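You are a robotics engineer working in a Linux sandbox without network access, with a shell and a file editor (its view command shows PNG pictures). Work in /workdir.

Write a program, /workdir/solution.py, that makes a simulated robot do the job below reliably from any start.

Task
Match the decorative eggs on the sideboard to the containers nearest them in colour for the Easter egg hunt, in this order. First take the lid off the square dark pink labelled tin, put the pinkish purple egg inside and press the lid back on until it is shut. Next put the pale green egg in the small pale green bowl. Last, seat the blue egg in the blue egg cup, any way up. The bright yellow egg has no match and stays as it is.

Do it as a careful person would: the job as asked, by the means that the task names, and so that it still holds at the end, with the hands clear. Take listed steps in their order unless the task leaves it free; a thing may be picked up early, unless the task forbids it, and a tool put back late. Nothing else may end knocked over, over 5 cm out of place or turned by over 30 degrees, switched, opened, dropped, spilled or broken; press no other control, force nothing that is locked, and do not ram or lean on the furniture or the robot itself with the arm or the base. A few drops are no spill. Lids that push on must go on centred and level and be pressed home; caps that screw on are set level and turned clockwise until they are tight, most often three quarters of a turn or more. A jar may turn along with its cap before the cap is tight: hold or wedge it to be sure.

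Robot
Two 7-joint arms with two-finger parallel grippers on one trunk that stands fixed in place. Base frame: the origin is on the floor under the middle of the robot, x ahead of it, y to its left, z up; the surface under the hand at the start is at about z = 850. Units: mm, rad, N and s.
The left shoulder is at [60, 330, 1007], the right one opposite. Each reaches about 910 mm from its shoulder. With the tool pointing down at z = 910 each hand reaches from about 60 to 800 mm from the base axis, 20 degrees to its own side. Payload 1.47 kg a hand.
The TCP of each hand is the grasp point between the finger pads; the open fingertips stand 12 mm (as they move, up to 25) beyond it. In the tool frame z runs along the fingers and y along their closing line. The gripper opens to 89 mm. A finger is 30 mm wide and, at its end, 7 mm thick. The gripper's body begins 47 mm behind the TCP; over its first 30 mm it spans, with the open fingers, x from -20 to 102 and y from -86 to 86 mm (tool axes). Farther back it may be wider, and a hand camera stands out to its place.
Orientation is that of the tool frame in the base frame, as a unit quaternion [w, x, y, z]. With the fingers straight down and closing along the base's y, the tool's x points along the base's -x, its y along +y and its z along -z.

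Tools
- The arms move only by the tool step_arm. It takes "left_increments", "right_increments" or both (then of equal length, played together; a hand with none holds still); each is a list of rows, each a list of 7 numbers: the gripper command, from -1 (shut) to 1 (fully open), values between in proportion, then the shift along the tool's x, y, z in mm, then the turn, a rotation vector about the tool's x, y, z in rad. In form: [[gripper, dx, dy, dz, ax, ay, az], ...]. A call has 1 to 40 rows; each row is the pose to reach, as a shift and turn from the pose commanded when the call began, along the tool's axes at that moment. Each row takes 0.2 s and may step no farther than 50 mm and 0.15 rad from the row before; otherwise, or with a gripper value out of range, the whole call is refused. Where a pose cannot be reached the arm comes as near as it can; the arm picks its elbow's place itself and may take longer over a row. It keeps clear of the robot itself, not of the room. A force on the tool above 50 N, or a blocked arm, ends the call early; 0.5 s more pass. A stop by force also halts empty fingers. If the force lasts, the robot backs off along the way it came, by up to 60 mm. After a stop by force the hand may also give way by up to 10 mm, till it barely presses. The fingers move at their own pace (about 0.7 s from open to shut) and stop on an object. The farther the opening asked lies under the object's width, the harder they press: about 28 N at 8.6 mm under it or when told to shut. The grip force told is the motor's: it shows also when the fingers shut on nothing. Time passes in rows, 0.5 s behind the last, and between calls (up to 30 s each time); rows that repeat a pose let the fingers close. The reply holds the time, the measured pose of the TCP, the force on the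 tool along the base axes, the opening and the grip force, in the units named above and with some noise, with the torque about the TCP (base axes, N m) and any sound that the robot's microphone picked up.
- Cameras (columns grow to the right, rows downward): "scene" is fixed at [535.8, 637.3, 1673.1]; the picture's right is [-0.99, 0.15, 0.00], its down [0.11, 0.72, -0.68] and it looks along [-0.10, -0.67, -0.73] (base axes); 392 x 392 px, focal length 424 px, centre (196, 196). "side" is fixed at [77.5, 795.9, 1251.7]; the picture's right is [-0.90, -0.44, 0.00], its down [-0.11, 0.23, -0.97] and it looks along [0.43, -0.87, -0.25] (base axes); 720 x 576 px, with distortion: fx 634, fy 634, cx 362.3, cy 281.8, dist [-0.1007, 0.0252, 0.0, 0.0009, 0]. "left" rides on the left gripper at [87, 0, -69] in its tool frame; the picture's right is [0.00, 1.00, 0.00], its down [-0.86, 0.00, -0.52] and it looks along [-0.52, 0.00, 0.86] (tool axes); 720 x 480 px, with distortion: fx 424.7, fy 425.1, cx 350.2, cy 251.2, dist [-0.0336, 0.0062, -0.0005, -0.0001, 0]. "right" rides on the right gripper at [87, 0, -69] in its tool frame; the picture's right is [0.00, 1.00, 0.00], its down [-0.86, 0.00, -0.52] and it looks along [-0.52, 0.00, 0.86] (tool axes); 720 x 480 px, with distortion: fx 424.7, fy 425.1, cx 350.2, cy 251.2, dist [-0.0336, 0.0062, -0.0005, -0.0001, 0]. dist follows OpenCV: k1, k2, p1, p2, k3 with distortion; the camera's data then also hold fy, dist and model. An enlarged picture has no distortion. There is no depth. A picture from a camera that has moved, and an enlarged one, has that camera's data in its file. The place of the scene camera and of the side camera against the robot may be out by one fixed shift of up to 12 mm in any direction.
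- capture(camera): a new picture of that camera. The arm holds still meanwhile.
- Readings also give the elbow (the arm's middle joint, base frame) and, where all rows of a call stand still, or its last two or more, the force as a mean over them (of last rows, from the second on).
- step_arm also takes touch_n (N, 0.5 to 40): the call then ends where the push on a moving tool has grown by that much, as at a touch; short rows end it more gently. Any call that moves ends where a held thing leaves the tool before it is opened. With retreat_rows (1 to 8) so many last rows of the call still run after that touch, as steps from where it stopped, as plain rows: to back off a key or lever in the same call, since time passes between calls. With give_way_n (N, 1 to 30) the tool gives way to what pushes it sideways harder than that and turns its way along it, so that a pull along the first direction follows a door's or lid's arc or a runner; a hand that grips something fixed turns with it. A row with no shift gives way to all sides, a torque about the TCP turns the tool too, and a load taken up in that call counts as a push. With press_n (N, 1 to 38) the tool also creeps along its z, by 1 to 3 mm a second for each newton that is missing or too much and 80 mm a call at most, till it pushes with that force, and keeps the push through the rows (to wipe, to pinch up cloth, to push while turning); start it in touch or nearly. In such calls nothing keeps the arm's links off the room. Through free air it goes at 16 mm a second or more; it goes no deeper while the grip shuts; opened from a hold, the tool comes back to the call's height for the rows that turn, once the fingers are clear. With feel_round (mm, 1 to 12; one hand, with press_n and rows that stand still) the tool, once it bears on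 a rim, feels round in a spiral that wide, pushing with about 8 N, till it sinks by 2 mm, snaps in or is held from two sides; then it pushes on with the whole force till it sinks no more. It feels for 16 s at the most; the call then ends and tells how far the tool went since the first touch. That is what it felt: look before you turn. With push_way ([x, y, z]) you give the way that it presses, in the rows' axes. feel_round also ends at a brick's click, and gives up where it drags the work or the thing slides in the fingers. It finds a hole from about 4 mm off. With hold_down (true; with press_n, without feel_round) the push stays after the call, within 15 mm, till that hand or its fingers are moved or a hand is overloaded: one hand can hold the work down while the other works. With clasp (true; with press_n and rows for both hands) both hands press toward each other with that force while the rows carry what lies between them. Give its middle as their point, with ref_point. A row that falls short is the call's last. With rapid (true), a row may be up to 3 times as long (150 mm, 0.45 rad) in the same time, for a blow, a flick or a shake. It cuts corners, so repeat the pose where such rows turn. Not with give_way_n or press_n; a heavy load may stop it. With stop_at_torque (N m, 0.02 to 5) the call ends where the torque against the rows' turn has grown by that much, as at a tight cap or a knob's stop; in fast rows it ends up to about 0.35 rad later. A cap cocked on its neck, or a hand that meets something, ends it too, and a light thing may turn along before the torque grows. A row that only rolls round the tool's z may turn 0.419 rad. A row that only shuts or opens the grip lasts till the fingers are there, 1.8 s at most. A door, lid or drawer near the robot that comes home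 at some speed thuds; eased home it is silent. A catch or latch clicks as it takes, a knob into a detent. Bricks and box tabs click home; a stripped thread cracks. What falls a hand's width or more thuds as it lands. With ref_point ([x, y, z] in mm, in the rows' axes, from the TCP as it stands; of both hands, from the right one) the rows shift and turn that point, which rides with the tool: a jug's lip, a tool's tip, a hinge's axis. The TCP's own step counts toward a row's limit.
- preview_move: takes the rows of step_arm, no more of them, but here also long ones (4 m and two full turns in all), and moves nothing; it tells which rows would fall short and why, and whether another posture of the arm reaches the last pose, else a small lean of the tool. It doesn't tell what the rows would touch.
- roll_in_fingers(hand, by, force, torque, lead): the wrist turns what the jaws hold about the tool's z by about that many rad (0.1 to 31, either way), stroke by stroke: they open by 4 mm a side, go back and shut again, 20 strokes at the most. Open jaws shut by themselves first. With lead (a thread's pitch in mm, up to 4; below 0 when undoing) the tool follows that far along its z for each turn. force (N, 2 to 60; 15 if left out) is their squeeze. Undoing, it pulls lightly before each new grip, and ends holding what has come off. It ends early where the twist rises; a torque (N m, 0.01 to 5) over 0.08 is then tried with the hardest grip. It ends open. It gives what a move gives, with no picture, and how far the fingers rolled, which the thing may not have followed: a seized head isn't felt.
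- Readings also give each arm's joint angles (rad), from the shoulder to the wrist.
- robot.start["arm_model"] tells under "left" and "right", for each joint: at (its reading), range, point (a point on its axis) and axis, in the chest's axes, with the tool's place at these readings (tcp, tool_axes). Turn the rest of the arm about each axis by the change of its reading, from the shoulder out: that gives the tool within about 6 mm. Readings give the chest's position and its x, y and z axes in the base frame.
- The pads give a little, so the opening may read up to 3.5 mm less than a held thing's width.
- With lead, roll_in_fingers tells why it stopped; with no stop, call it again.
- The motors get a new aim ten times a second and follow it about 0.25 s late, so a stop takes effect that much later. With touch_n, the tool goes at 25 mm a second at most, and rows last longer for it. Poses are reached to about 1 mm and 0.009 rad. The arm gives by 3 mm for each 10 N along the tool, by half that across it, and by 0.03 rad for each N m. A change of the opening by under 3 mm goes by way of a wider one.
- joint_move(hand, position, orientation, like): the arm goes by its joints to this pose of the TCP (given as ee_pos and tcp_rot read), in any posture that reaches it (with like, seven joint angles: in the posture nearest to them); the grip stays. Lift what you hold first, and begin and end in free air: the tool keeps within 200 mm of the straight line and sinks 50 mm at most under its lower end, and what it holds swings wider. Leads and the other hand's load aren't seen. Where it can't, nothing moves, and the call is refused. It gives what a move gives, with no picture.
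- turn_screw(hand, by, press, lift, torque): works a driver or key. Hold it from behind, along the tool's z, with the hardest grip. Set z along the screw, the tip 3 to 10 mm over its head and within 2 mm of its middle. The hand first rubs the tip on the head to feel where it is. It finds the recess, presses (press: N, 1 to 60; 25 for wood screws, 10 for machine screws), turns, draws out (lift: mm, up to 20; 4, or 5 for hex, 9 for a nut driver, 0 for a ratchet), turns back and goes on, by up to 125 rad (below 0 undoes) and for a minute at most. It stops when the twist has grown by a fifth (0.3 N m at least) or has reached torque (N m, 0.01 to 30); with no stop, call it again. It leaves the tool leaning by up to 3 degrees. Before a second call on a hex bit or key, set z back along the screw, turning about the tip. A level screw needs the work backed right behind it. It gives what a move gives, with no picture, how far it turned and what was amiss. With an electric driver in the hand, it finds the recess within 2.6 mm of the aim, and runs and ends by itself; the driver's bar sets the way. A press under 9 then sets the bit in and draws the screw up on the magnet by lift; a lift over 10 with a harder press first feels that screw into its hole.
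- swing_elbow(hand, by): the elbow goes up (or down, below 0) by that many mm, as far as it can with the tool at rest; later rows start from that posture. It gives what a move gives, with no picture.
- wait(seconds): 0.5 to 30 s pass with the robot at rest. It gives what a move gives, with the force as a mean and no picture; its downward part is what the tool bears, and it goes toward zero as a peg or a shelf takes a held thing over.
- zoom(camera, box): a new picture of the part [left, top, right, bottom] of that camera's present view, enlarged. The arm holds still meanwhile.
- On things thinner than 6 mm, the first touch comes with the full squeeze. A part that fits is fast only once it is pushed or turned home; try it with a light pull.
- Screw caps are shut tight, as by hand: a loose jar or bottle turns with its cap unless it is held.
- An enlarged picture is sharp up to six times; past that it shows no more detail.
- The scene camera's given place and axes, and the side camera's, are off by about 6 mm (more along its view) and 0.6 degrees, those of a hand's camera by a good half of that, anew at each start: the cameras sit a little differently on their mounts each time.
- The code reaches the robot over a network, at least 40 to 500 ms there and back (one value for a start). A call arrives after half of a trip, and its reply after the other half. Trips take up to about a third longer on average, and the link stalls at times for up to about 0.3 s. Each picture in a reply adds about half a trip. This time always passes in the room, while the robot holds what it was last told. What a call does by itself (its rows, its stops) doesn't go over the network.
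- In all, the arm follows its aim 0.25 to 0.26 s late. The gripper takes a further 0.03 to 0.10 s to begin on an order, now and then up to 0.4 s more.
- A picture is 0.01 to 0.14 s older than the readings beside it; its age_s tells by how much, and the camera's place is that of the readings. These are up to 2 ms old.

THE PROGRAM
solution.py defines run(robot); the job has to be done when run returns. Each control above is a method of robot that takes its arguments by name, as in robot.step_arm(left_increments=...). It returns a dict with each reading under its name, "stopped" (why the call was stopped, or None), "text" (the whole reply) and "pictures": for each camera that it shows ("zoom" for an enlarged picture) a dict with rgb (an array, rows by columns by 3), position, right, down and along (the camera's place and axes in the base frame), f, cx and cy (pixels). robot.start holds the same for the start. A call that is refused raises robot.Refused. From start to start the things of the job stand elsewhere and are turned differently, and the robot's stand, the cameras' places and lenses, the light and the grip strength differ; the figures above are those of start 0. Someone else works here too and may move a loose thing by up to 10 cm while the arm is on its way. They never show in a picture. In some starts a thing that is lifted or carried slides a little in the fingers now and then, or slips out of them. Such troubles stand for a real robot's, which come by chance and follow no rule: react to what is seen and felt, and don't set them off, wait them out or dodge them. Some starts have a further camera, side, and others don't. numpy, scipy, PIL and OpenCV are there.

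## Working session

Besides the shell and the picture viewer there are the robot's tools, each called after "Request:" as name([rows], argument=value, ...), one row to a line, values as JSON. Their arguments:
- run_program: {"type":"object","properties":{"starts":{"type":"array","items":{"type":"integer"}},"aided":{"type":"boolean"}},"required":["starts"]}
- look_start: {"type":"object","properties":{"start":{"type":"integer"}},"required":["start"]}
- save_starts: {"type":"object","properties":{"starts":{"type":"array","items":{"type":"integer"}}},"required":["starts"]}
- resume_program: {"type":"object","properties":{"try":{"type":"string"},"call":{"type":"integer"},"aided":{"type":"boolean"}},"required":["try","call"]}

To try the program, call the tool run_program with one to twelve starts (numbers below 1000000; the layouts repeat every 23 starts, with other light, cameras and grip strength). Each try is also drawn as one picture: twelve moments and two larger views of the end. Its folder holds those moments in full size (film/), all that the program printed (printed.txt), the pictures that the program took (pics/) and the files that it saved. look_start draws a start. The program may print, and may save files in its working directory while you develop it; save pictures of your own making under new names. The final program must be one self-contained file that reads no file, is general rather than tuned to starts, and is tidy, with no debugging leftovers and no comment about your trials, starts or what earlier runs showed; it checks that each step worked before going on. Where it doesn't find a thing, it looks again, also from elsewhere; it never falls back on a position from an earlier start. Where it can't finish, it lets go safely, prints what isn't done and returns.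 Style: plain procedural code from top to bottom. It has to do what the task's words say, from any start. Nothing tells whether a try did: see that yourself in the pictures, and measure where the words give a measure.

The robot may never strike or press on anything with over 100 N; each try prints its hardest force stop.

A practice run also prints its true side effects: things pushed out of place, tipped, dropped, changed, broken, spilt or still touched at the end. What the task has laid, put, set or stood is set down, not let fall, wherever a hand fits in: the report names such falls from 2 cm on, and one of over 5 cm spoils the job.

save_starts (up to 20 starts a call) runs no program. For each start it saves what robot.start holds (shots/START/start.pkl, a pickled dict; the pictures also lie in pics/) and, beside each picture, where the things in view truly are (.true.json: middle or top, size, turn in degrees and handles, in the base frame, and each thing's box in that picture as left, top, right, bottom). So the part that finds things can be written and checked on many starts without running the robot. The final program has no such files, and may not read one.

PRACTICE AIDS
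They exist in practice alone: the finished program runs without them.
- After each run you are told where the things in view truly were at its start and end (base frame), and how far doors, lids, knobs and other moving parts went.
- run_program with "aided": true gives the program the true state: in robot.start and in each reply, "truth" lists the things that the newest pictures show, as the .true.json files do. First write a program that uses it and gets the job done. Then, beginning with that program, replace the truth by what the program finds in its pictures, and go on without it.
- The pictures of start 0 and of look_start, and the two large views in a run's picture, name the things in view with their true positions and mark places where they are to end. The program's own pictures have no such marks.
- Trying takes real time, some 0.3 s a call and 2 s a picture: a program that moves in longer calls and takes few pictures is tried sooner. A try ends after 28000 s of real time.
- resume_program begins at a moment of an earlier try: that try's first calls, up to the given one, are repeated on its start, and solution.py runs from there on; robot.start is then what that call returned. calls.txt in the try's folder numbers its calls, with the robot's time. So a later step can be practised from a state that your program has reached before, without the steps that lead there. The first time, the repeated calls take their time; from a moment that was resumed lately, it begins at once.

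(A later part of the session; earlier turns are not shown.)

Request:
run_program(starts=[277948,501957,486878,179112,133700,832825,394745,807179,710221,311259,342345,291238], aided=false)

```text
start 277948: the program ran to its end; ended at 236 s after 135 calls; force stops 0; side effects: none; picture: runs/038_start277948/film.png
truly, at the start (base frame, mm): tea tin middle [406.0, -268.0, 906.0], turned 7.0 degrees; decorative egg middle [393.0, 150.0, 868.0], turned -180.0 degrees; decorative egg middle [571.0, -66.0, 872.0], turned -172.0 degrees; small bowl middle [646.0, 82.0, 873.0], turned -87.0 degrees; decorative egg middle [463.0, 50.0, 868.0], turned -180.0 degrees; egg cup middle [352.0, 60.0, 881.0], turned -30.0 degrees; lid middle [406.0, -268.0, 957.0], turned 7.0 degrees; table lamp switch middle [444.0, -470.0, 942.0], slid to -0.0 (shut 0.0, open 2.0); table lamp middle [528.0, -470.0, 1060.0], turned -90.0 degrees; teapot lid middle [486.0, 347.0, 979.0], turned -120.0 degrees
truly, at the end (base frame, mm): tea tin middle [408.0, -270.0, 906.0], turned 7.0 degrees; decorative egg middle [407.0, -266.0, 872.0], turned 138.0 degrees; decorative egg middle [643.0, 111.0, 875.0], turned -150.0 degrees; small bowl middle [646.0, 82.0, 873.0], turned -87.0 degrees; decorative egg middle [350.0, 61.0, 906.0], turned 117.0 degrees; egg cup middle [352.0, 60.0, 881.0], turned -30.0 degrees; lid middle [408.0, -270.0, 957.0], turned -83.0 degrees; teapot lid middle [486.0, 347.0, 979.0], turned -120.0 degrees
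truly, parts that move: table lamp switch slides from 0 (shut) to 2 (open) mm: -0 at the start, -0 to -0 on the way, -0 at the end; top right sideboard drawer slides from 0 (shut) to 338 (open) mm: 0 at the start, 0 to 0 on the way, 0 at the end; top left sideboard drawer slides from 0 (shut) to 338 (open) mm: 0 at the start, 0 to 0 on the way, 0 at the end

start 501957: the program ran to its end; ended at 316 s after 152 calls; force stops 0; side effects: none; picture: runs/038_start501957/film.png
truly, at the start (base frame, mm): tea tin middle [513.0, -62.0, 906.0], turned -98.0 degrees; decorative egg middle [443.0, 250.0, 868.0], turned 180.0 degrees; decorative egg middle [619.0, -167.0, 872.0], turned 17.0 degrees; small bowl middle [729.0, 201.0, 873.0], turned -105.0 degrees; decorative egg middle [513.0, 150.0, 868.0], turned 180.0 degrees; egg cup middle [617.0, 76.0, 881.0], turned 173.0 degrees; lid middle [513.0, -62.0, 957.0], turned -98.0 degrees; table lamp switch middle [494.0, -370.0, 942.0], slid to -0.0 (shut 0.0, open 2.0); table lamp middle [578.0, -370.0, 1060.0], turned -90.0 degrees; teapot lid middle [536.0, 447.0, 979.0], turned -120.0 degrees
truly, at the end (base frame, mm): tea tin middle [514.0, -61.0, 906.0], turned -97.0 degrees; decorative egg middle [521.0, -58.0, 872.0], turned -149.0 degrees; decorative egg middle [706.0, 218.0, 874.0], turned 55.0 degrees; small bowl middle [729.0, 201.0, 873.0], turned -105.0 degrees; decorative egg middle [617.0, 75.0, 904.0], turned -140.0 degrees; egg cup middle [617.0, 76.0, 881.0], turned 173.0 degrees; table lamp switch middle [494.0, -370.0, 942.0], slid to -0.0 (shut 0.0, open 2.0)
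truly, parts that move: table lamp switch slides from 0 (shut) to 2 (open) mm: -0 at the start, -0 to -0 on the way, -0 at the end; top right sideboard drawer slides from 0 (shut) to 338 (open) mm: 0 at the start, 0 to 0 on the way, 0 at the end; top left sideboard drawer slides from 0 (shut) to 338 (open) mm: 0 at the start, 0 to 0 on the way, 0 at the end

start 486878: the program ran to its end; ended at 294 s after 144 calls; force stops 0; side effects: none; picture: runs/038_start486878/film.png
truly, at the start (base frame, mm): tea tin middle [474.0, -214.0, 906.0], turned -5.0 degrees; decorative egg middle [443.0, 150.0, 868.0], turned 180.0 degrees; decorative egg middle [620.0, -133.0, 872.0], turned 85.0 degrees; small bowl middle [643.0, 87.0, 873.0], turned 121.0 degrees; decorative egg middle [513.0, 50.0, 868.0], turned 180.0 degrees; egg cup middle [386.0, -45.0, 881.0], turned -115.0 degrees; lid middle [474.0, -214.0, 957.0], turned -5.0 degrees; table lamp switch middle [494.0, -470.0, 942.0], slid to -0.0 (shut 0.0, open 2.0); teapot lid middle [536.0, 347.0, 979.0], turned -120.0 degrees; table lamp middle [578.0, -470.0, 1060.0], turned -90.0 degrees; teapot middle [538.0, 350.0, 909.0], turned -120.0 degrees
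truly, at the end (base frame, mm): tea tin middle [476.0, -215.0, 906.0], turned -5.0 degrees; decorative egg middle [470.0, -208.0, 872.0], turned -145.0 degrees; decorative egg middle [631.0, 62.0, 874.0], turned 7.0 degrees; small bowl middle [643.0, 87.0, 873.0], turned 121.0 degrees; decorative egg middle [385.0, -47.0, 906.0], turned 133.0 degrees; egg cup middle [386.0, -45.0, 881.0], turned -115.0 degrees; lid middle [476.0, -215.0, 957.0], turned 86.0 degrees; teapot lid middle [536.0, 347.0, 979.0], turned -120.0 degrees
truly, parts that move: table lamp switch slides from 0 (shut) to 2 (open) mm: -0 at the start, -0 to -0 on the way, -0 at the end; top right sideboard drawer slides from 0 (shut) to 338 (open) mm: 0 at the start, 0 to 0 on the way, 0 at the end; top left sideboard drawer slides from 0 (shut) to 338 (open) mm: 0 at the start, 0 to 0 on the way, 0 at the end

start 179112: the program ran to its end; ended at 286 s after 152 calls; force stops 0; side effects: none; picture: runs/038_start179112/film.png
truly, at the start (base frame, mm): tea tin middle [479.0, -124.0, 906.0], turned -163.0 degrees; decorative egg middle [443.0, 250.0, 868.0], turned 180.0 degrees; decorative egg middle [629.0, -172.0, 872.0], turned -145.0 degrees; small bowl middle [691.0, 191.0, 873.0], turned -59.0 degrees; decorative egg middle [513.0, 150.0, 868.0], turned 180.0 degrees; egg cup middle [608.0, 2.0, 881.0], turned 81.0 degrees; lid middle [479.0, -124.0, 957.0], turned -163.0 degrees; table lamp switch middle [494.0, -370.0, 942.0], slid to -0.0 (shut 0.0, open 2.0); table lamp middle [578.0, -370.0, 1060.0], turned -90.0 degrees; teapot lid middle [536.0, 447.0, 979.0], turned -120.0 degrees
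truly, at the end (base frame, mm): tea tin middle [478.0, -127.0, 906.0], turned -163.0 degrees; decorative egg middle [482.0, -124.0, 872.0], turned 151.0 degrees; decorative egg middle [709.0, 171.0, 874.0], turned -121.0 degrees; small bowl middle [691.0, 191.0, 873.0], turned -59.0 degrees; decorative egg middle [609.0, 2.0, 905.0], turned 164.0 degrees; egg cup middle [608.0, 2.0, 881.0], turned 81.0 degrees; lid middle [478.0, -127.0, 957.0], turned -74.0 degrees; table lamp switch middle [494.0, -370.0, 942.0], slid to -0.0 (shut 0.0, open 2.0)
truly, parts that move: table lamp switch slides from 0 (shut) to 2 (open) mm: -0 at the start, -0 to -0 on the way, -0 at the end; top right sideboard drawer slides from 0 (shut) to 338 (open) mm: 0 at the start, 0 to 0 on the way, 0 at the end; top left sideboard drawer slides from 0 (shut) to 338 (open) mm: 0 at the start, 0 to 0 on the way, 0 at the end

start 133700: the program ran to its end; ended at 266 s after 142 calls; force stops 0; side effects: none; picture: runs/038_start133700/film.png
truly, at the start (base frame, mm): tea tin middle [372.0, -86.0, 906.0], turned -179.0 degrees; decorative egg middle [393.0, 250.0, 868.0], turned -180.0 degrees; decorative egg middle [590.0, -170.0, 872.0], turned 103.0 degrees; small bowl middle [607.0, 184.0, 873.0], turned 7.0 degrees; decorative egg middle [463.0, 150.0, 868.0], turned -180.0 degrees; egg cup middle [557.0, -31.0, 881.0], turned -156.0 degrees; lid middle [372.0, -86.0, 957.0], turned -179.0 degrees; table lamp switch middle [444.0, -370.0, 942.0], slid to -0.0 (shut 0.0, open 2.0); table lamp middle [528.0, -370.0, 1060.0], turned -90.0 degrees; teapot lid middle [486.0, 447.0, 979.0], turned -120.0 degrees
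truly, at the end (base frame, mm): tea tin middle [372.0, -87.0, 906.0], turned -178.0 degrees; decorative egg middle [372.0, -73.0, 872.0], turned 132.0 degrees; decorative egg middle [580.0, 188.0, 874.0], turned 79.0 degrees; small bowl middle [607.0, 184.0, 873.0], turned 7.0 degrees; decorative egg middle [558.0, -32.0, 906.0], turned -177.0 degrees; egg cup middle [557.0, -31.0, 881.0], turned -156.0 degrees; lid middle [372.0, -87.0, 957.0], turned -88.0 degrees; table lamp switch middle [444.0, -370.0, 942.0], slid to -0.0 (shut 0.0, open 2.0)
truly, parts that move: table lamp switch slides from 0 (shut) to 2 (open) mm: -0 at the start, -0 to -0 on the way, -0 at the end; top right sideboard drawer slides from 0 (shut) to 338 (open) mm: 0 at the start, 0 to 0 on the way, 0 at the end; top left sideboard drawer slides from 0 (shut) to 338 (open) mm: 0 at the start, 0 to 0 on the way, 0 at the end

start 832825: the program ran to its end; ended at 279 s after 142 calls; force stops 0; side effects: none; picture: runs/038_start832825/film.png
truly, at the start (base frame, mm): tea tin middle [416.0, -147.0, 906.0], turned -110.0 degrees; decorative egg middle [393.0, 200.0, 868.0], turned -180.0 degrees; decorative egg middle [547.0, -213.0, 872.0], turned 101.0 degrees; small bowl middle [596.0, 120.0, 873.0], turned 177.0 degrees; decorative egg middle [463.0, 100.0, 868.0], turned -180.0 degrees; egg cup middle [545.0, -10.0, 881.0], turned -72.0 degrees; lid middle [416.0, -147.0, 957.0], turned -110.0 degrees; table lamp switch middle [444.0, -420.0, 942.0], slid to -0.0 (shut 0.0, open 2.0); table lamp middle [528.0, -420.0, 1060.0], turned -90.0 degrees
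truly, at the end (base frame, mm): tea tin middle [418.0, -144.0, 906.0], turned -109.0 degrees; decorative egg middle [405.0, -139.0, 872.0], turned -155.0 degrees; decorative egg middle [596.0, 119.0, 878.0], turned 115.0 degrees; small bowl middle [596.0, 120.0, 873.0], turned 177.0 degrees; decorative egg middle [546.0, -11.0, 906.0], turned 169.0 degrees; egg cup middle [545.0, -10.0, 881.0], turned -72.0 degrees; lid middle [418.0, -144.0, 957.0], turned -109.0 degrees; teapot lid middle [486.0, 397.0, 979.0], turned -120.0 degrees; table lamp switch middle [444.0, -420.0, 942.0], slid to -0.0 (shut 0.0, open 2.0)
truly, parts that move: table lamp switch slides from 0 (shut) to 2 (open) mm: -0 at the start, -0 to -0 on the way, -0 at the end; top right sideboard drawer slides from 0 (shut) to 338 (open) mm: 0 at the start, 0 to 0 on the way, 0 at the end; top left sideboard drawer slides from 0 (shut) to 338 (open) mm: 0 at the start, 0 to 0 on the way, 0 at the end

start 394745: the program ran to its end; ended at 285 s after 158 calls; force stops 0; side effects: none; picture: runs/038_start394745/film.png
truly, at the start (base frame, mm): tea tin middle [407.0, -115.0, 906.0], turned 69.0 degrees; decorative egg middle [343.0, 200.0, 868.0], turned 180.0 degrees; decorative egg middle [567.0, -221.0, 872.0], turned 42.0 degrees; small bowl middle [543.0, 170.0, 873.0], turned 180.0 degrees; decorative egg middle [413.0, 100.0, 868.0], turned 180.0 degrees; egg cup middle [293.0, -8.0, 881.0], turned -161.0 degrees; lid middle [407.0, -115.0, 957.0], turned 69.0 degrees; teapot lid middle [436.0, 397.0, 979.0], turned -120.0 degrees; decorative egg middle [603.0, 10.0, 875.0], turned 180.0 degrees; teapot middle [438.0, 400.0, 909.0], turned -120.0 degrees
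truly, at the end (base frame, mm): tea tin middle [407.0, -114.0, 906.0], turned 69.0 degrees; decorative egg middle [409.0, -109.0, 872.0], turned 111.0 degrees; decorative egg middle [549.0, 168.0, 878.0], turned 101.0 degrees; small bowl middle [543.0, 170.0, 873.0], turned 180.0 degrees; decorative egg middle [293.0, -8.0, 904.0], turned 136.0 degrees; egg cup middle [293.0, -8.0, 881.0], turned -161.0 degrees; lid middle [407.0, -114.0, 957.0], turned 69.0 degrees; teapot lid middle [436.0, 397.0, 979.0], turned -120.0 degrees; table lamp switch middle [394.0, -420.0, 942.0], slid to -0.0 (shut 0.0, open 2.0)
truly, parts that move: table lamp switch slides from 0 (shut) to 2 (open) mm: -0 at the start, -0 to -0 on the way, -0 at the end; top right sideboard drawer slides from 0 (shut) to 338 (open) mm: 0 at the start, 0 to 0 on the way, 0 at the end; top left sideboard drawer slides from 0 (shut) to 338 (open) mm: 0 at the start, 0 to 0 on the way, 0 at the end

start 807179: the program ran to its end; ended at 254 s after 144 calls; force stops 0; side effects: none; picture: runs/038_start807179/film.png
truly, at the start (base frame, mm): tea tin middle [323.0, -200.0, 906.0], turned -126.0 degrees; decorative egg middle [343.0, 200.0, 868.0], turned -180.0 degrees; decorative egg middle [576.0, -78.0, 872.0], turned -112.0 degrees; small bowl middle [630.0, 123.0, 873.0], turned -80.0 degrees; decorative egg middle [413.0, 100.0, 868.0], turned -180.0 degrees; egg cup middle [272.0, 12.0, 881.0], turned -94.0 degrees; lid middle [323.0, -200.0, 957.0], turned -126.0 degrees; teapot lid middle [436.0, 397.0, 979.0], turned -120.0 degrees; table lamp switch middle [394.0, -420.0, 942.0], slid to -0.0 (shut 0.0, open 2.0); teapot middle [438.0, 400.0, 909.0],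 turned -120.0 degrees; table lamp middle [478.0, -420.0, 1060.0], turned -90.0 degrees; decorative egg middle [603.0, 10.0, 875.0], turned -180.0 degrees
truly, at the end (base frame, mm): tea tin middle [324.0, -202.0, 906.0], turned -125.0 degrees; decorative egg middle [331.0, -196.0, 872.0], turned -174.0 degrees; decorative egg middle [616.0, 145.0, 874.0], turned -104.0 degrees; small bowl middle [630.0, 123.0, 873.0], turned -80.0 degrees; decorative egg middle [272.0, 13.0, 904.0], turned 133.0 degrees; egg cup middle [272.0, 12.0, 881.0], turned -94.0 degrees; lid middle [324.0, -202.0, 957.0], turned -125.0 degrees; teapot lid middle [436.0, 397.0, 979.0], turned -120.0 degrees; table lamp switch middle [394.0, -420.0, 942.0], slid to -0.0 (shut 0.0, open 2.0)
truly, parts that move: table lamp switch slides from 0 (shut) to 2 (open) mm: -0 at the start, -0 to -0 on the way, -0 at the end; top right sideboard drawer slides from 0 (shut) to 338 (open) mm: 0 at the start, 0 to 0 on the way, 0 at the end; top left sideboard drawer slides from 0 (shut) to 338 (open) mm: 0 at the start, 0 to 0 on the way, 0 at the end

start 710221: the program ran to its end; ended at 268 s after 152 calls; force stops 0; side effects: none; picture: runs/038_start710221/film.png
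truly, at the start (base frame, mm): tea tin middle [449.0, -229.0, 906.0], turned -3.0 degrees; decorative egg middle [443.0, 150.0, 868.0], turned -180.0 degrees; decorative egg middle [607.0, -220.0, 872.0], turned 166.0 degrees; small bowl middle [695.0, 88.0, 873.0], turned -134.0 degrees; decorative egg middle [513.0, 50.0, 868.0], turned -180.0 degrees; egg cup middle [615.0, -59.0, 881.0], turned -101.0 degrees; lid middle [449.0, -229.0, 957.0], turned -3.0 degrees; teapot lid middle [536.0, 347.0, 979.0], turned -120.0 degrees; table lamp switch middle [494.0, -470.0, 942.0], slid to -0.0 (shut 0.0, open 2.0); teapot middle [538.0, 350.0, 909.0], turned -120.0 degrees; table lamp middle [578.0, -470.0, 1060.0], turned -90.0 degrees
truly, at the end (base frame, mm): tea tin middle [449.0, -229.0, 906.0], turned -2.0 degrees; decorative egg middle [439.0, -216.0, 872.0], turned 140.0 degrees; decorative egg middle [714.0, 72.0, 873.0], turned -134.0 degrees; small bowl middle [695.0, 88.0, 873.0], turned -134.0 degrees; decorative egg middle [616.0, -61.0, 906.0], turned -147.0 degrees; egg cup middle [615.0, -59.0, 881.0], turned -101.0 degrees; lid middle [449.0, -229.0, 957.0], turned 88.0 degrees; teapot lid middle [536.0, 347.0, 979.0], turned -120.0 degrees
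truly, parts that move: table lamp switch slides from 0 (shut) to 2 (open) mm: -0 at the start, -0 to -0 on the way, -0 at the end; top right sideboard drawer slides from 0 (shut) to 338 (open) mm: 0 at the start, 0 to 0 on the way, 0 at the end; top left sideboard drawer slides from 0 (shut) to 338 (open) mm: 0 at the start, 0 to 0 on the way, 0 at the end

start 311259: the program ran to its end; ended at 268 s after 151 calls; force stops 0; side effects: none; picture: runs/038_start311259/film.png
truly, at the start (base frame, mm): tea tin middle [396.0, -119.0, 906.0], turned 10.0 degrees; decorative egg middle [393.0, 250.0, 868.0], turned 180.0 degrees; decorative egg middle [633.0, -181.0, 872.0], turned 47.0 degrees; small bowl middle [625.0, 211.0, 873.0], turned -97.0 degrees; decorative egg middle [463.0, 150.0, 868.0], turned 180.0 degrees; egg cup middle [622.0, -32.0, 881.0], turned -142.0 degrees; lid middle [396.0, -119.0, 957.0], turned 10.0 degrees; table lamp switch middle [444.0, -370.0, 942.0], slid to -0.0 (shut 0.0, open 2.0); table lamp middle [528.0, -370.0, 1060.0], turned -90.0 degrees
truly, at the end (base frame, mm): tea tin middle [397.0, -120.0, 906.0], turned 10.0 degrees; decorative egg middle [403.0, -118.0, 872.0], turned 153.0 degrees; decorative egg middle [639.0, 189.0, 873.0], turned 48.0 degrees; small bowl middle [625.0, 211.0, 873.0], turned -97.0 degrees; decorative egg middle [622.0, -34.0, 906.0], turned -180.0 degrees; egg cup middle [622.0, -32.0, 881.0], turned -142.0 degrees; lid middle [397.0, -120.0, 957.0], turned 10.0 degrees; table lamp switch middle [444.0, -370.0, 942.0], slid to -0.0 (shut 0.0, open 2.0)
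truly, parts that move: table lamp switch slides from 0 (shut) to 2 (open) mm: -0 at the start, -0 to -0 on the way, -0 at the end; top right sideboard drawer slides from 0 (shut) to 338 (open) mm: 0 at the start, 0 to 0 on the way, 0 at the end; top left sideboard drawer slides from 0 (shut) to 338 (open) mm: 0 at the start, 0 to 0 on the way, 0 at the end

start 342345: the program ran to its end; ended at 269 s after 140 calls; force stops 0; side effects: none; picture: runs/038_start342345/film.png
truly, at the start (base frame, mm): tea tin middle [340.0, -200.0, 906.0], turned -93.0 degrees; decorative egg middle [393.0, 200.0, 868.0], turned 180.0 degrees; decorative egg middle [485.0, -124.0, 872.0], turned -154.0 degrees; small bowl middle [641.0, 136.0, 873.0], turned 116.0 degrees; decorative egg middle [463.0, 100.0, 868.0], turned 180.0 degrees; egg cup middle [601.0, -64.0, 881.0], turned 40.0 degrees; lid middle [340.0, -200.0, 957.0], turned -93.0 degrees; table lamp switch middle [444.0, -420.0, 942.0], slid to -0.0 (shut 0.0, open 2.0)
truly, at the end (base frame, mm): tea tin middle [342.0, -198.0, 906.0], turned -93.0 degrees; decorative egg middle [342.0, -191.0, 872.0], turned 126.0 degrees; decorative egg middle [638.0, 164.0, 874.0], turned -118.0 degrees; small bowl middle [641.0, 136.0, 873.0], turned 116.0 degrees; decorative egg middle [600.0, -66.0, 906.0], turned -178.0 degrees; egg cup middle [601.0, -64.0, 881.0], turned 40.0 degrees; lid middle [342.0, -198.0, 957.0], turned -93.0 degrees; teapot lid middle [486.0, 397.0, 979.0], turned -120.0 degrees; table lamp switch middle [444.0, -420.0, 942.0], slid to -0.0 (shut 0.0, open 2.0)
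truly, parts that move: table lamp switch slides from 0 (shut) to 2 (open) mm: -0 at the start, -0 to -0 on the way, -0 at the end; top right sideboard drawer slides from 0 (shut) to 338 (open) mm: 0 at the start, 0 to 0 on the way, 0 at the end; top left sideboard drawer slides from 0 (shut) to 338 (open) mm: 0 at the start, 0 to 0 on the way, 0 at the end

start 291238: the program ran to its end; ended at 324 s after 181 calls; force stops 0; side effects: none; picture: runs/038_start291238/film.png
truly, at the start (base frame, mm): tea tin middle [346.0, -212.0, 906.0], turned -138.0 degrees; decorative egg middle [393.0, 200.0, 868.0], turned -180.0 degrees; decorative egg middle [497.0, -222.0, 872.0], turned -149.0 degrees; small bowl middle [592.0, 143.0, 873.0], turned 70.0 degrees; decorative egg middle [463.0, 100.0, 868.0], turned -180.0 degrees; egg cup middle [374.0, 78.0, 881.0], turned 29.0 degrees; lid middle [346.0, -212.0, 957.0], turned -138.0 degrees; table lamp switch middle [444.0, -420.0, 942.0], slid to -0.0 (shut 0.0, open 2.0); table lamp middle [528.0, -420.0, 1060.0], turned -90.0 degrees
truly, at the end (base frame, mm): tea tin middle [349.0, -210.0, 906.0], turned -141.0 degrees; decorative egg middle [336.0, -206.0, 872.0], turned -163.0 degrees; decorative egg middle [596.0, 118.0, 873.0], turned -179.0 degrees; small bowl middle [592.0, 143.0, 873.0], turned 70.0 degrees; decorative egg middle [372.0, 78.0, 905.0], turned -145.0 degrees; egg cup middle [374.0, 78.0, 881.0], turned 29.0 degrees; lid middle [349.0, -210.0, 957.0], turned -141.0 degrees; teapot lid middle [486.0, 397.0, 979.0], turned -120.0 degrees; table lamp switch middle [444.0, -420.0, 942.0], slid to -0.0 (shut 0.0, open 2.0)
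truly, parts that move: table lamp switch slides from 0 (shut) to 2 (open) mm: -0 at the start, -0 to -0 on the way, -0 at the end; top right sideboard drawer slides from 0 (shut) to 338 (open) mm: 0 at the start, 0 to 0 on the way, 0 at the end; top left sideboard drawer slides from 0 (shut) to 338 (open) mm: 0 at the start, 0 to 0 on the way, 0 at the end
```

```bash
cd /workdir && cmp solution.py final_038.py && echo same && wc -l solution.py && ls && ls -d */ | head -50
```

```text
same
1465 solution.py
build.sh
camutil.py
data.py
dbg.py
dbg2.py
dev_base.py
e1.py
e2.py
e3.py
e4.py
e5.py
ed.py
exp.py
fake.py
fcal.py
final_027.py
final_038.py
fk_all.sh
fk_kettle.py
iktest.py
lst.py
mm.py
mo.pkl
mont.py
mounts.pkl
pics
runs
shots
solution.py
src
src_027
start0
t_balls.py
t_col.py
t_err.py
t_kettle.py
t_lid.py
t_lidfit.py
t_load.py
t_mount.py
t_one.py
t_replay.py
t_run.py
t_shape.py
t_shape2.py
t_show.py
t_slide.py
t_start.py
t_tap.py
t_taps2.py
tt.pkl
vd.py
view
view_030.png
view_313.png
view_4717.png
view_kettle.png
view_lefts.png
x1.py
x10.py
x11.py
x12.py
x13.py
x2.py
x20.py
x3.py
x4.py
x5.py
x6.py
x7.py
x8.py
x9.py
pics/
runs/
shots/
src/
src_027/
start0/
view/
```

```bash
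cd /workdir && ls runs | tail -30; ls runs/038* | head -30
```

```text
031_start170905
031_start184235
031_start313
031_start316
031_start335954
031_start357964
031_start431836
031_start614220
031_start762282
031_start83222
031_start936028
031_start997601
032_start83222
033_start83222
034_start83222
035_start83222
036_start83222
037_start83222
038_start133700
038_start179112
038_start277948
038_start291238
038_start311259
038_start342345
038_start394745
038_start486878
038_start501957
038_start710221
038_start807179
038_start832825
runs/038_start133700:
calls.txt
film
film.png
pics
printed.txt
solution.py

runs/038_start179112:
calls.txt
film
film.png
pics
printed.txt
solution.py

runs/038_start277948:
calls.txt
film
film.png
pics
printed.txt
solution.py

runs/038_start291238:
calls.txt
film
film.png
pics
printed.txt
```

View /workdir/runs/038_start501957/film.png

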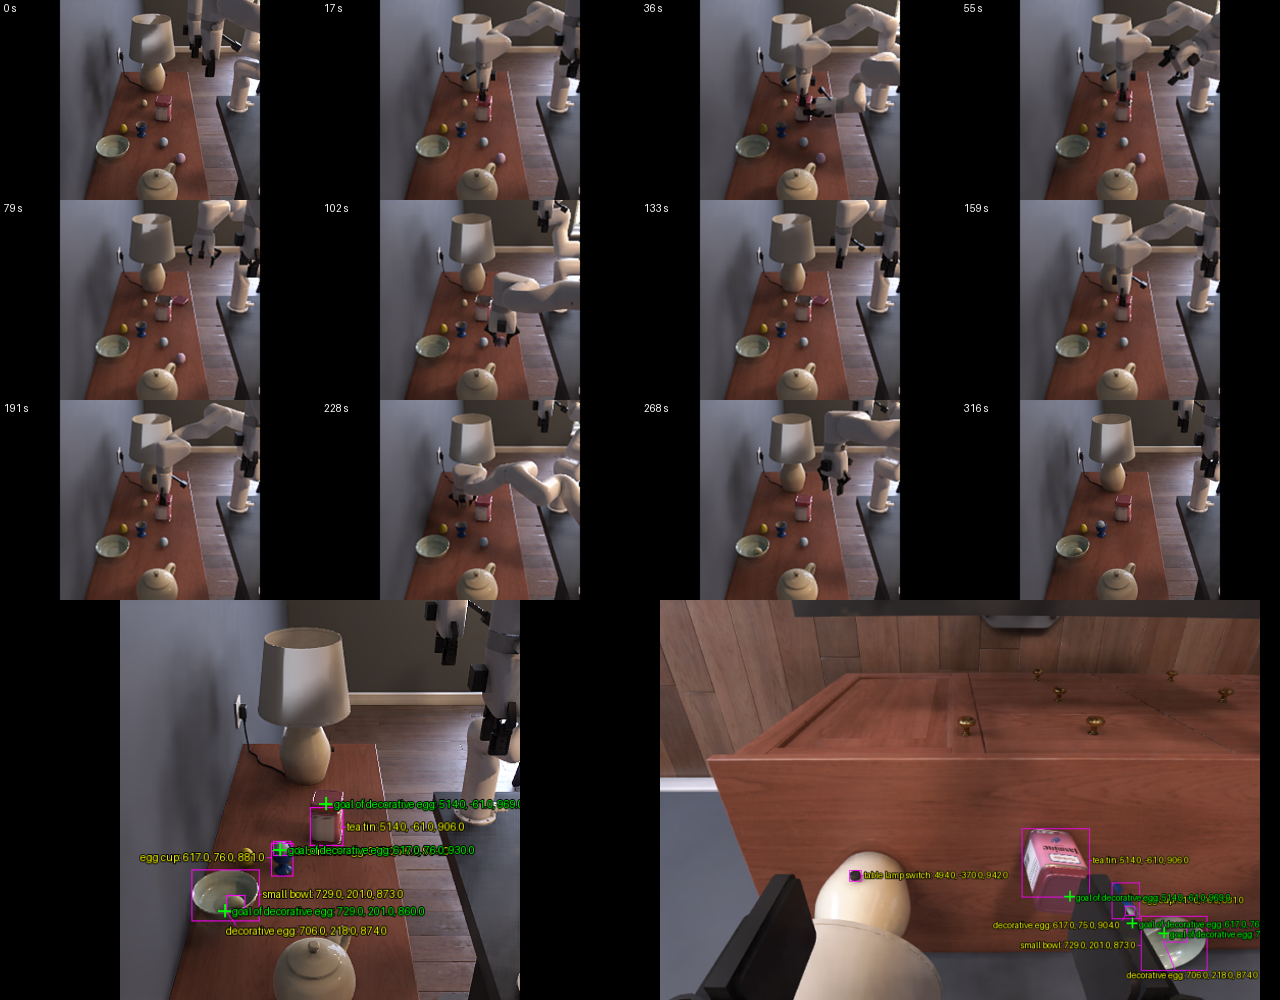

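```bash
cd /workdir && for d in runs/038_*; do echo $d $(wc -l < $d/calls.txt) $(wc -c < $d/printed.txt); done; cut -c1-150 runs/038_start291238/calls.txt | sed -n 60,185p
```

```text
runs/038_start133700 142 0
runs/038_start179112 152 0
runs/038_start277948 135 0
runs/038_start291238 181 0
runs/038_start311259 151 0
runs/038_start342345 140 0
runs/038_start394745 158 0
runs/038_start486878 144 0
runs/038_start501957 152 0
runs/038_start710221 152 0
runs/038_start807179 144 0
runs/038_start832825 142 0
60 117.0 s step_arm
61 118.6 s step_arm
62 118.7 s capture
63 122.6 s joint_move
64 125.6 s joint_move
65 125.7 s capture
66 126.1 s capture
67 131.0 s step_arm
68 132.6 s joint_move
69 134.1 s joint_move
70 134.1 s capture
71 135.9 s step_arm
72 137.8 s step_arm
73 139.2 s step_arm
74 140.4 s step_arm
75 141.8 s step_arm
76 141.9 s capture
77 144.2 s joint_move
78 144.3 s capture
79 148.5 s step_arm
80 150.2 s step_arm
81 151.3 s step_arm
82 153.1 s step_arm
83 154.2 s step_arm
84 155.9 s step_arm
85 157.1 s step_arm
86 158.8 s step_arm
87 160.0 s step_arm
88 161.7 s step_arm
89 162.9 s step_arm
90 164.6 s step_arm
91 165.8 s step_arm
92 167.6 s step_arm
93 168.8 s step_arm
94 170.5 s step_arm
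95 171.7 s step_arm
96 173.4 s step_arm
97 174.6 s step_arm
98 176.4 s step_arm
99 177.6 s step_arm
100 179.3 s step_arm
101 180.6 s step_arm
102 182.3 s step_arm
103 183.5 s step_arm
104 185.2 s step_arm
105 186.4 s step_arm
106 188.1 s step_arm
107 189.3 s step_arm
108 191.1 s step_arm
109 192.2 s step_arm
110 194.0 s step_arm
111 195.2 s step_arm
112 196.9 s step_arm
113 198.1 s step_arm
114 199.8 s step_arm
115 201.0 s step_arm
116 202.8 s step_arm
117 204.0 s step_arm
118 205.7 s step_arm
119 206.9 s step_arm
120 209.5 s step_arm
121 212.3 s step_arm
122 215.5 s step_arm
123 218.5 s step_arm
124 221.6 s step_arm
125 223.0 s step_arm
126 224.2 s step_arm
127 225.9 s step_arm
128 226.0 s capture
129 227.8 s joint_move
130 229.0 s joint_move
131 229.1 s capture
132 229.6 s capture
133 239.5 s step_arm
134 240.9 s joint_move
135 242.5 s joint_move
136 243.6 s joint_move
137 243.7 s capture
138 245.7 s step_arm
139 248.2 s step_arm
140 249.8 s step_arm
141 251.8 s step_arm
142 251.9 s capture
143 254.7 s joint_move
144 254.8 s capture
145 259.2 s step_arm
146 259.3 s capture
147 262.7 s step_arm
148 263.9 s step_arm
149 265.3 s step_arm
150 266.5 s step_arm
151 268.1 s step_arm
152 268.2 s capture
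153 270.5 s joint_move
154 271.9 s joint_move
155 272.0 s capture
156 272.7 s capture
157 285.5 s step_arm
158 287.3 s joint_move
159 289.0 s joint_move
160 289.1 s capture
161 291.7 s step_arm
162 294.2 s step_arm
163 295.8 s step_arm
164 297.9 s step_arm
165 297.9 s capture
166 301.1 s joint_move
167 302.5 s joint_move
168 304.0 s joint_move
169 304.1 s capture
170 309.2 s step_arm
171 309.3 s capture
172 311.4 s step_arm
173 314.4 s step_arm
174 315.8 s step_arm
175 317.0 s step_arm
176 319.0 s step_arm
177 319.1 s capture
178 322.0 s joint_move
179 323.5 s joint_move
180 323.6 s capture
181 324.2 s capture
```

```bash
cd /workdir && ls runs/038_start501957/pics | grep png; ls runs/038_start501957/film
```

```text
000_left.png
000_right.png
000_scene.png
000_side.png
004_left.png
005_right.png
009_right.png
038_left.png
039_right.png
046_right.png
050_left.png
051_right.png
056_left.png
063_left.png
066_left.png
069_left.png
075_left.png
079_left.png
080_right.png
084_right.png
091_right.png
095_right.png
121_right.png
124_left.png
125_right.png
132_left.png
138_left.png
140_left.png
142_left.png
149_left.png
153_left.png
154_right.png
159_left.png
164_left.png
170_left.png
172_left.png
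179_left.png
184_left.png
185_right.png
00_0s.png
01_17s.png
02_36s.png
03_55s.png
04_79s.png
05_102s.png
06_133s.png
07_159s.png
08_191s.png
09_228s.png
10_268s.png
11_316s.png
```

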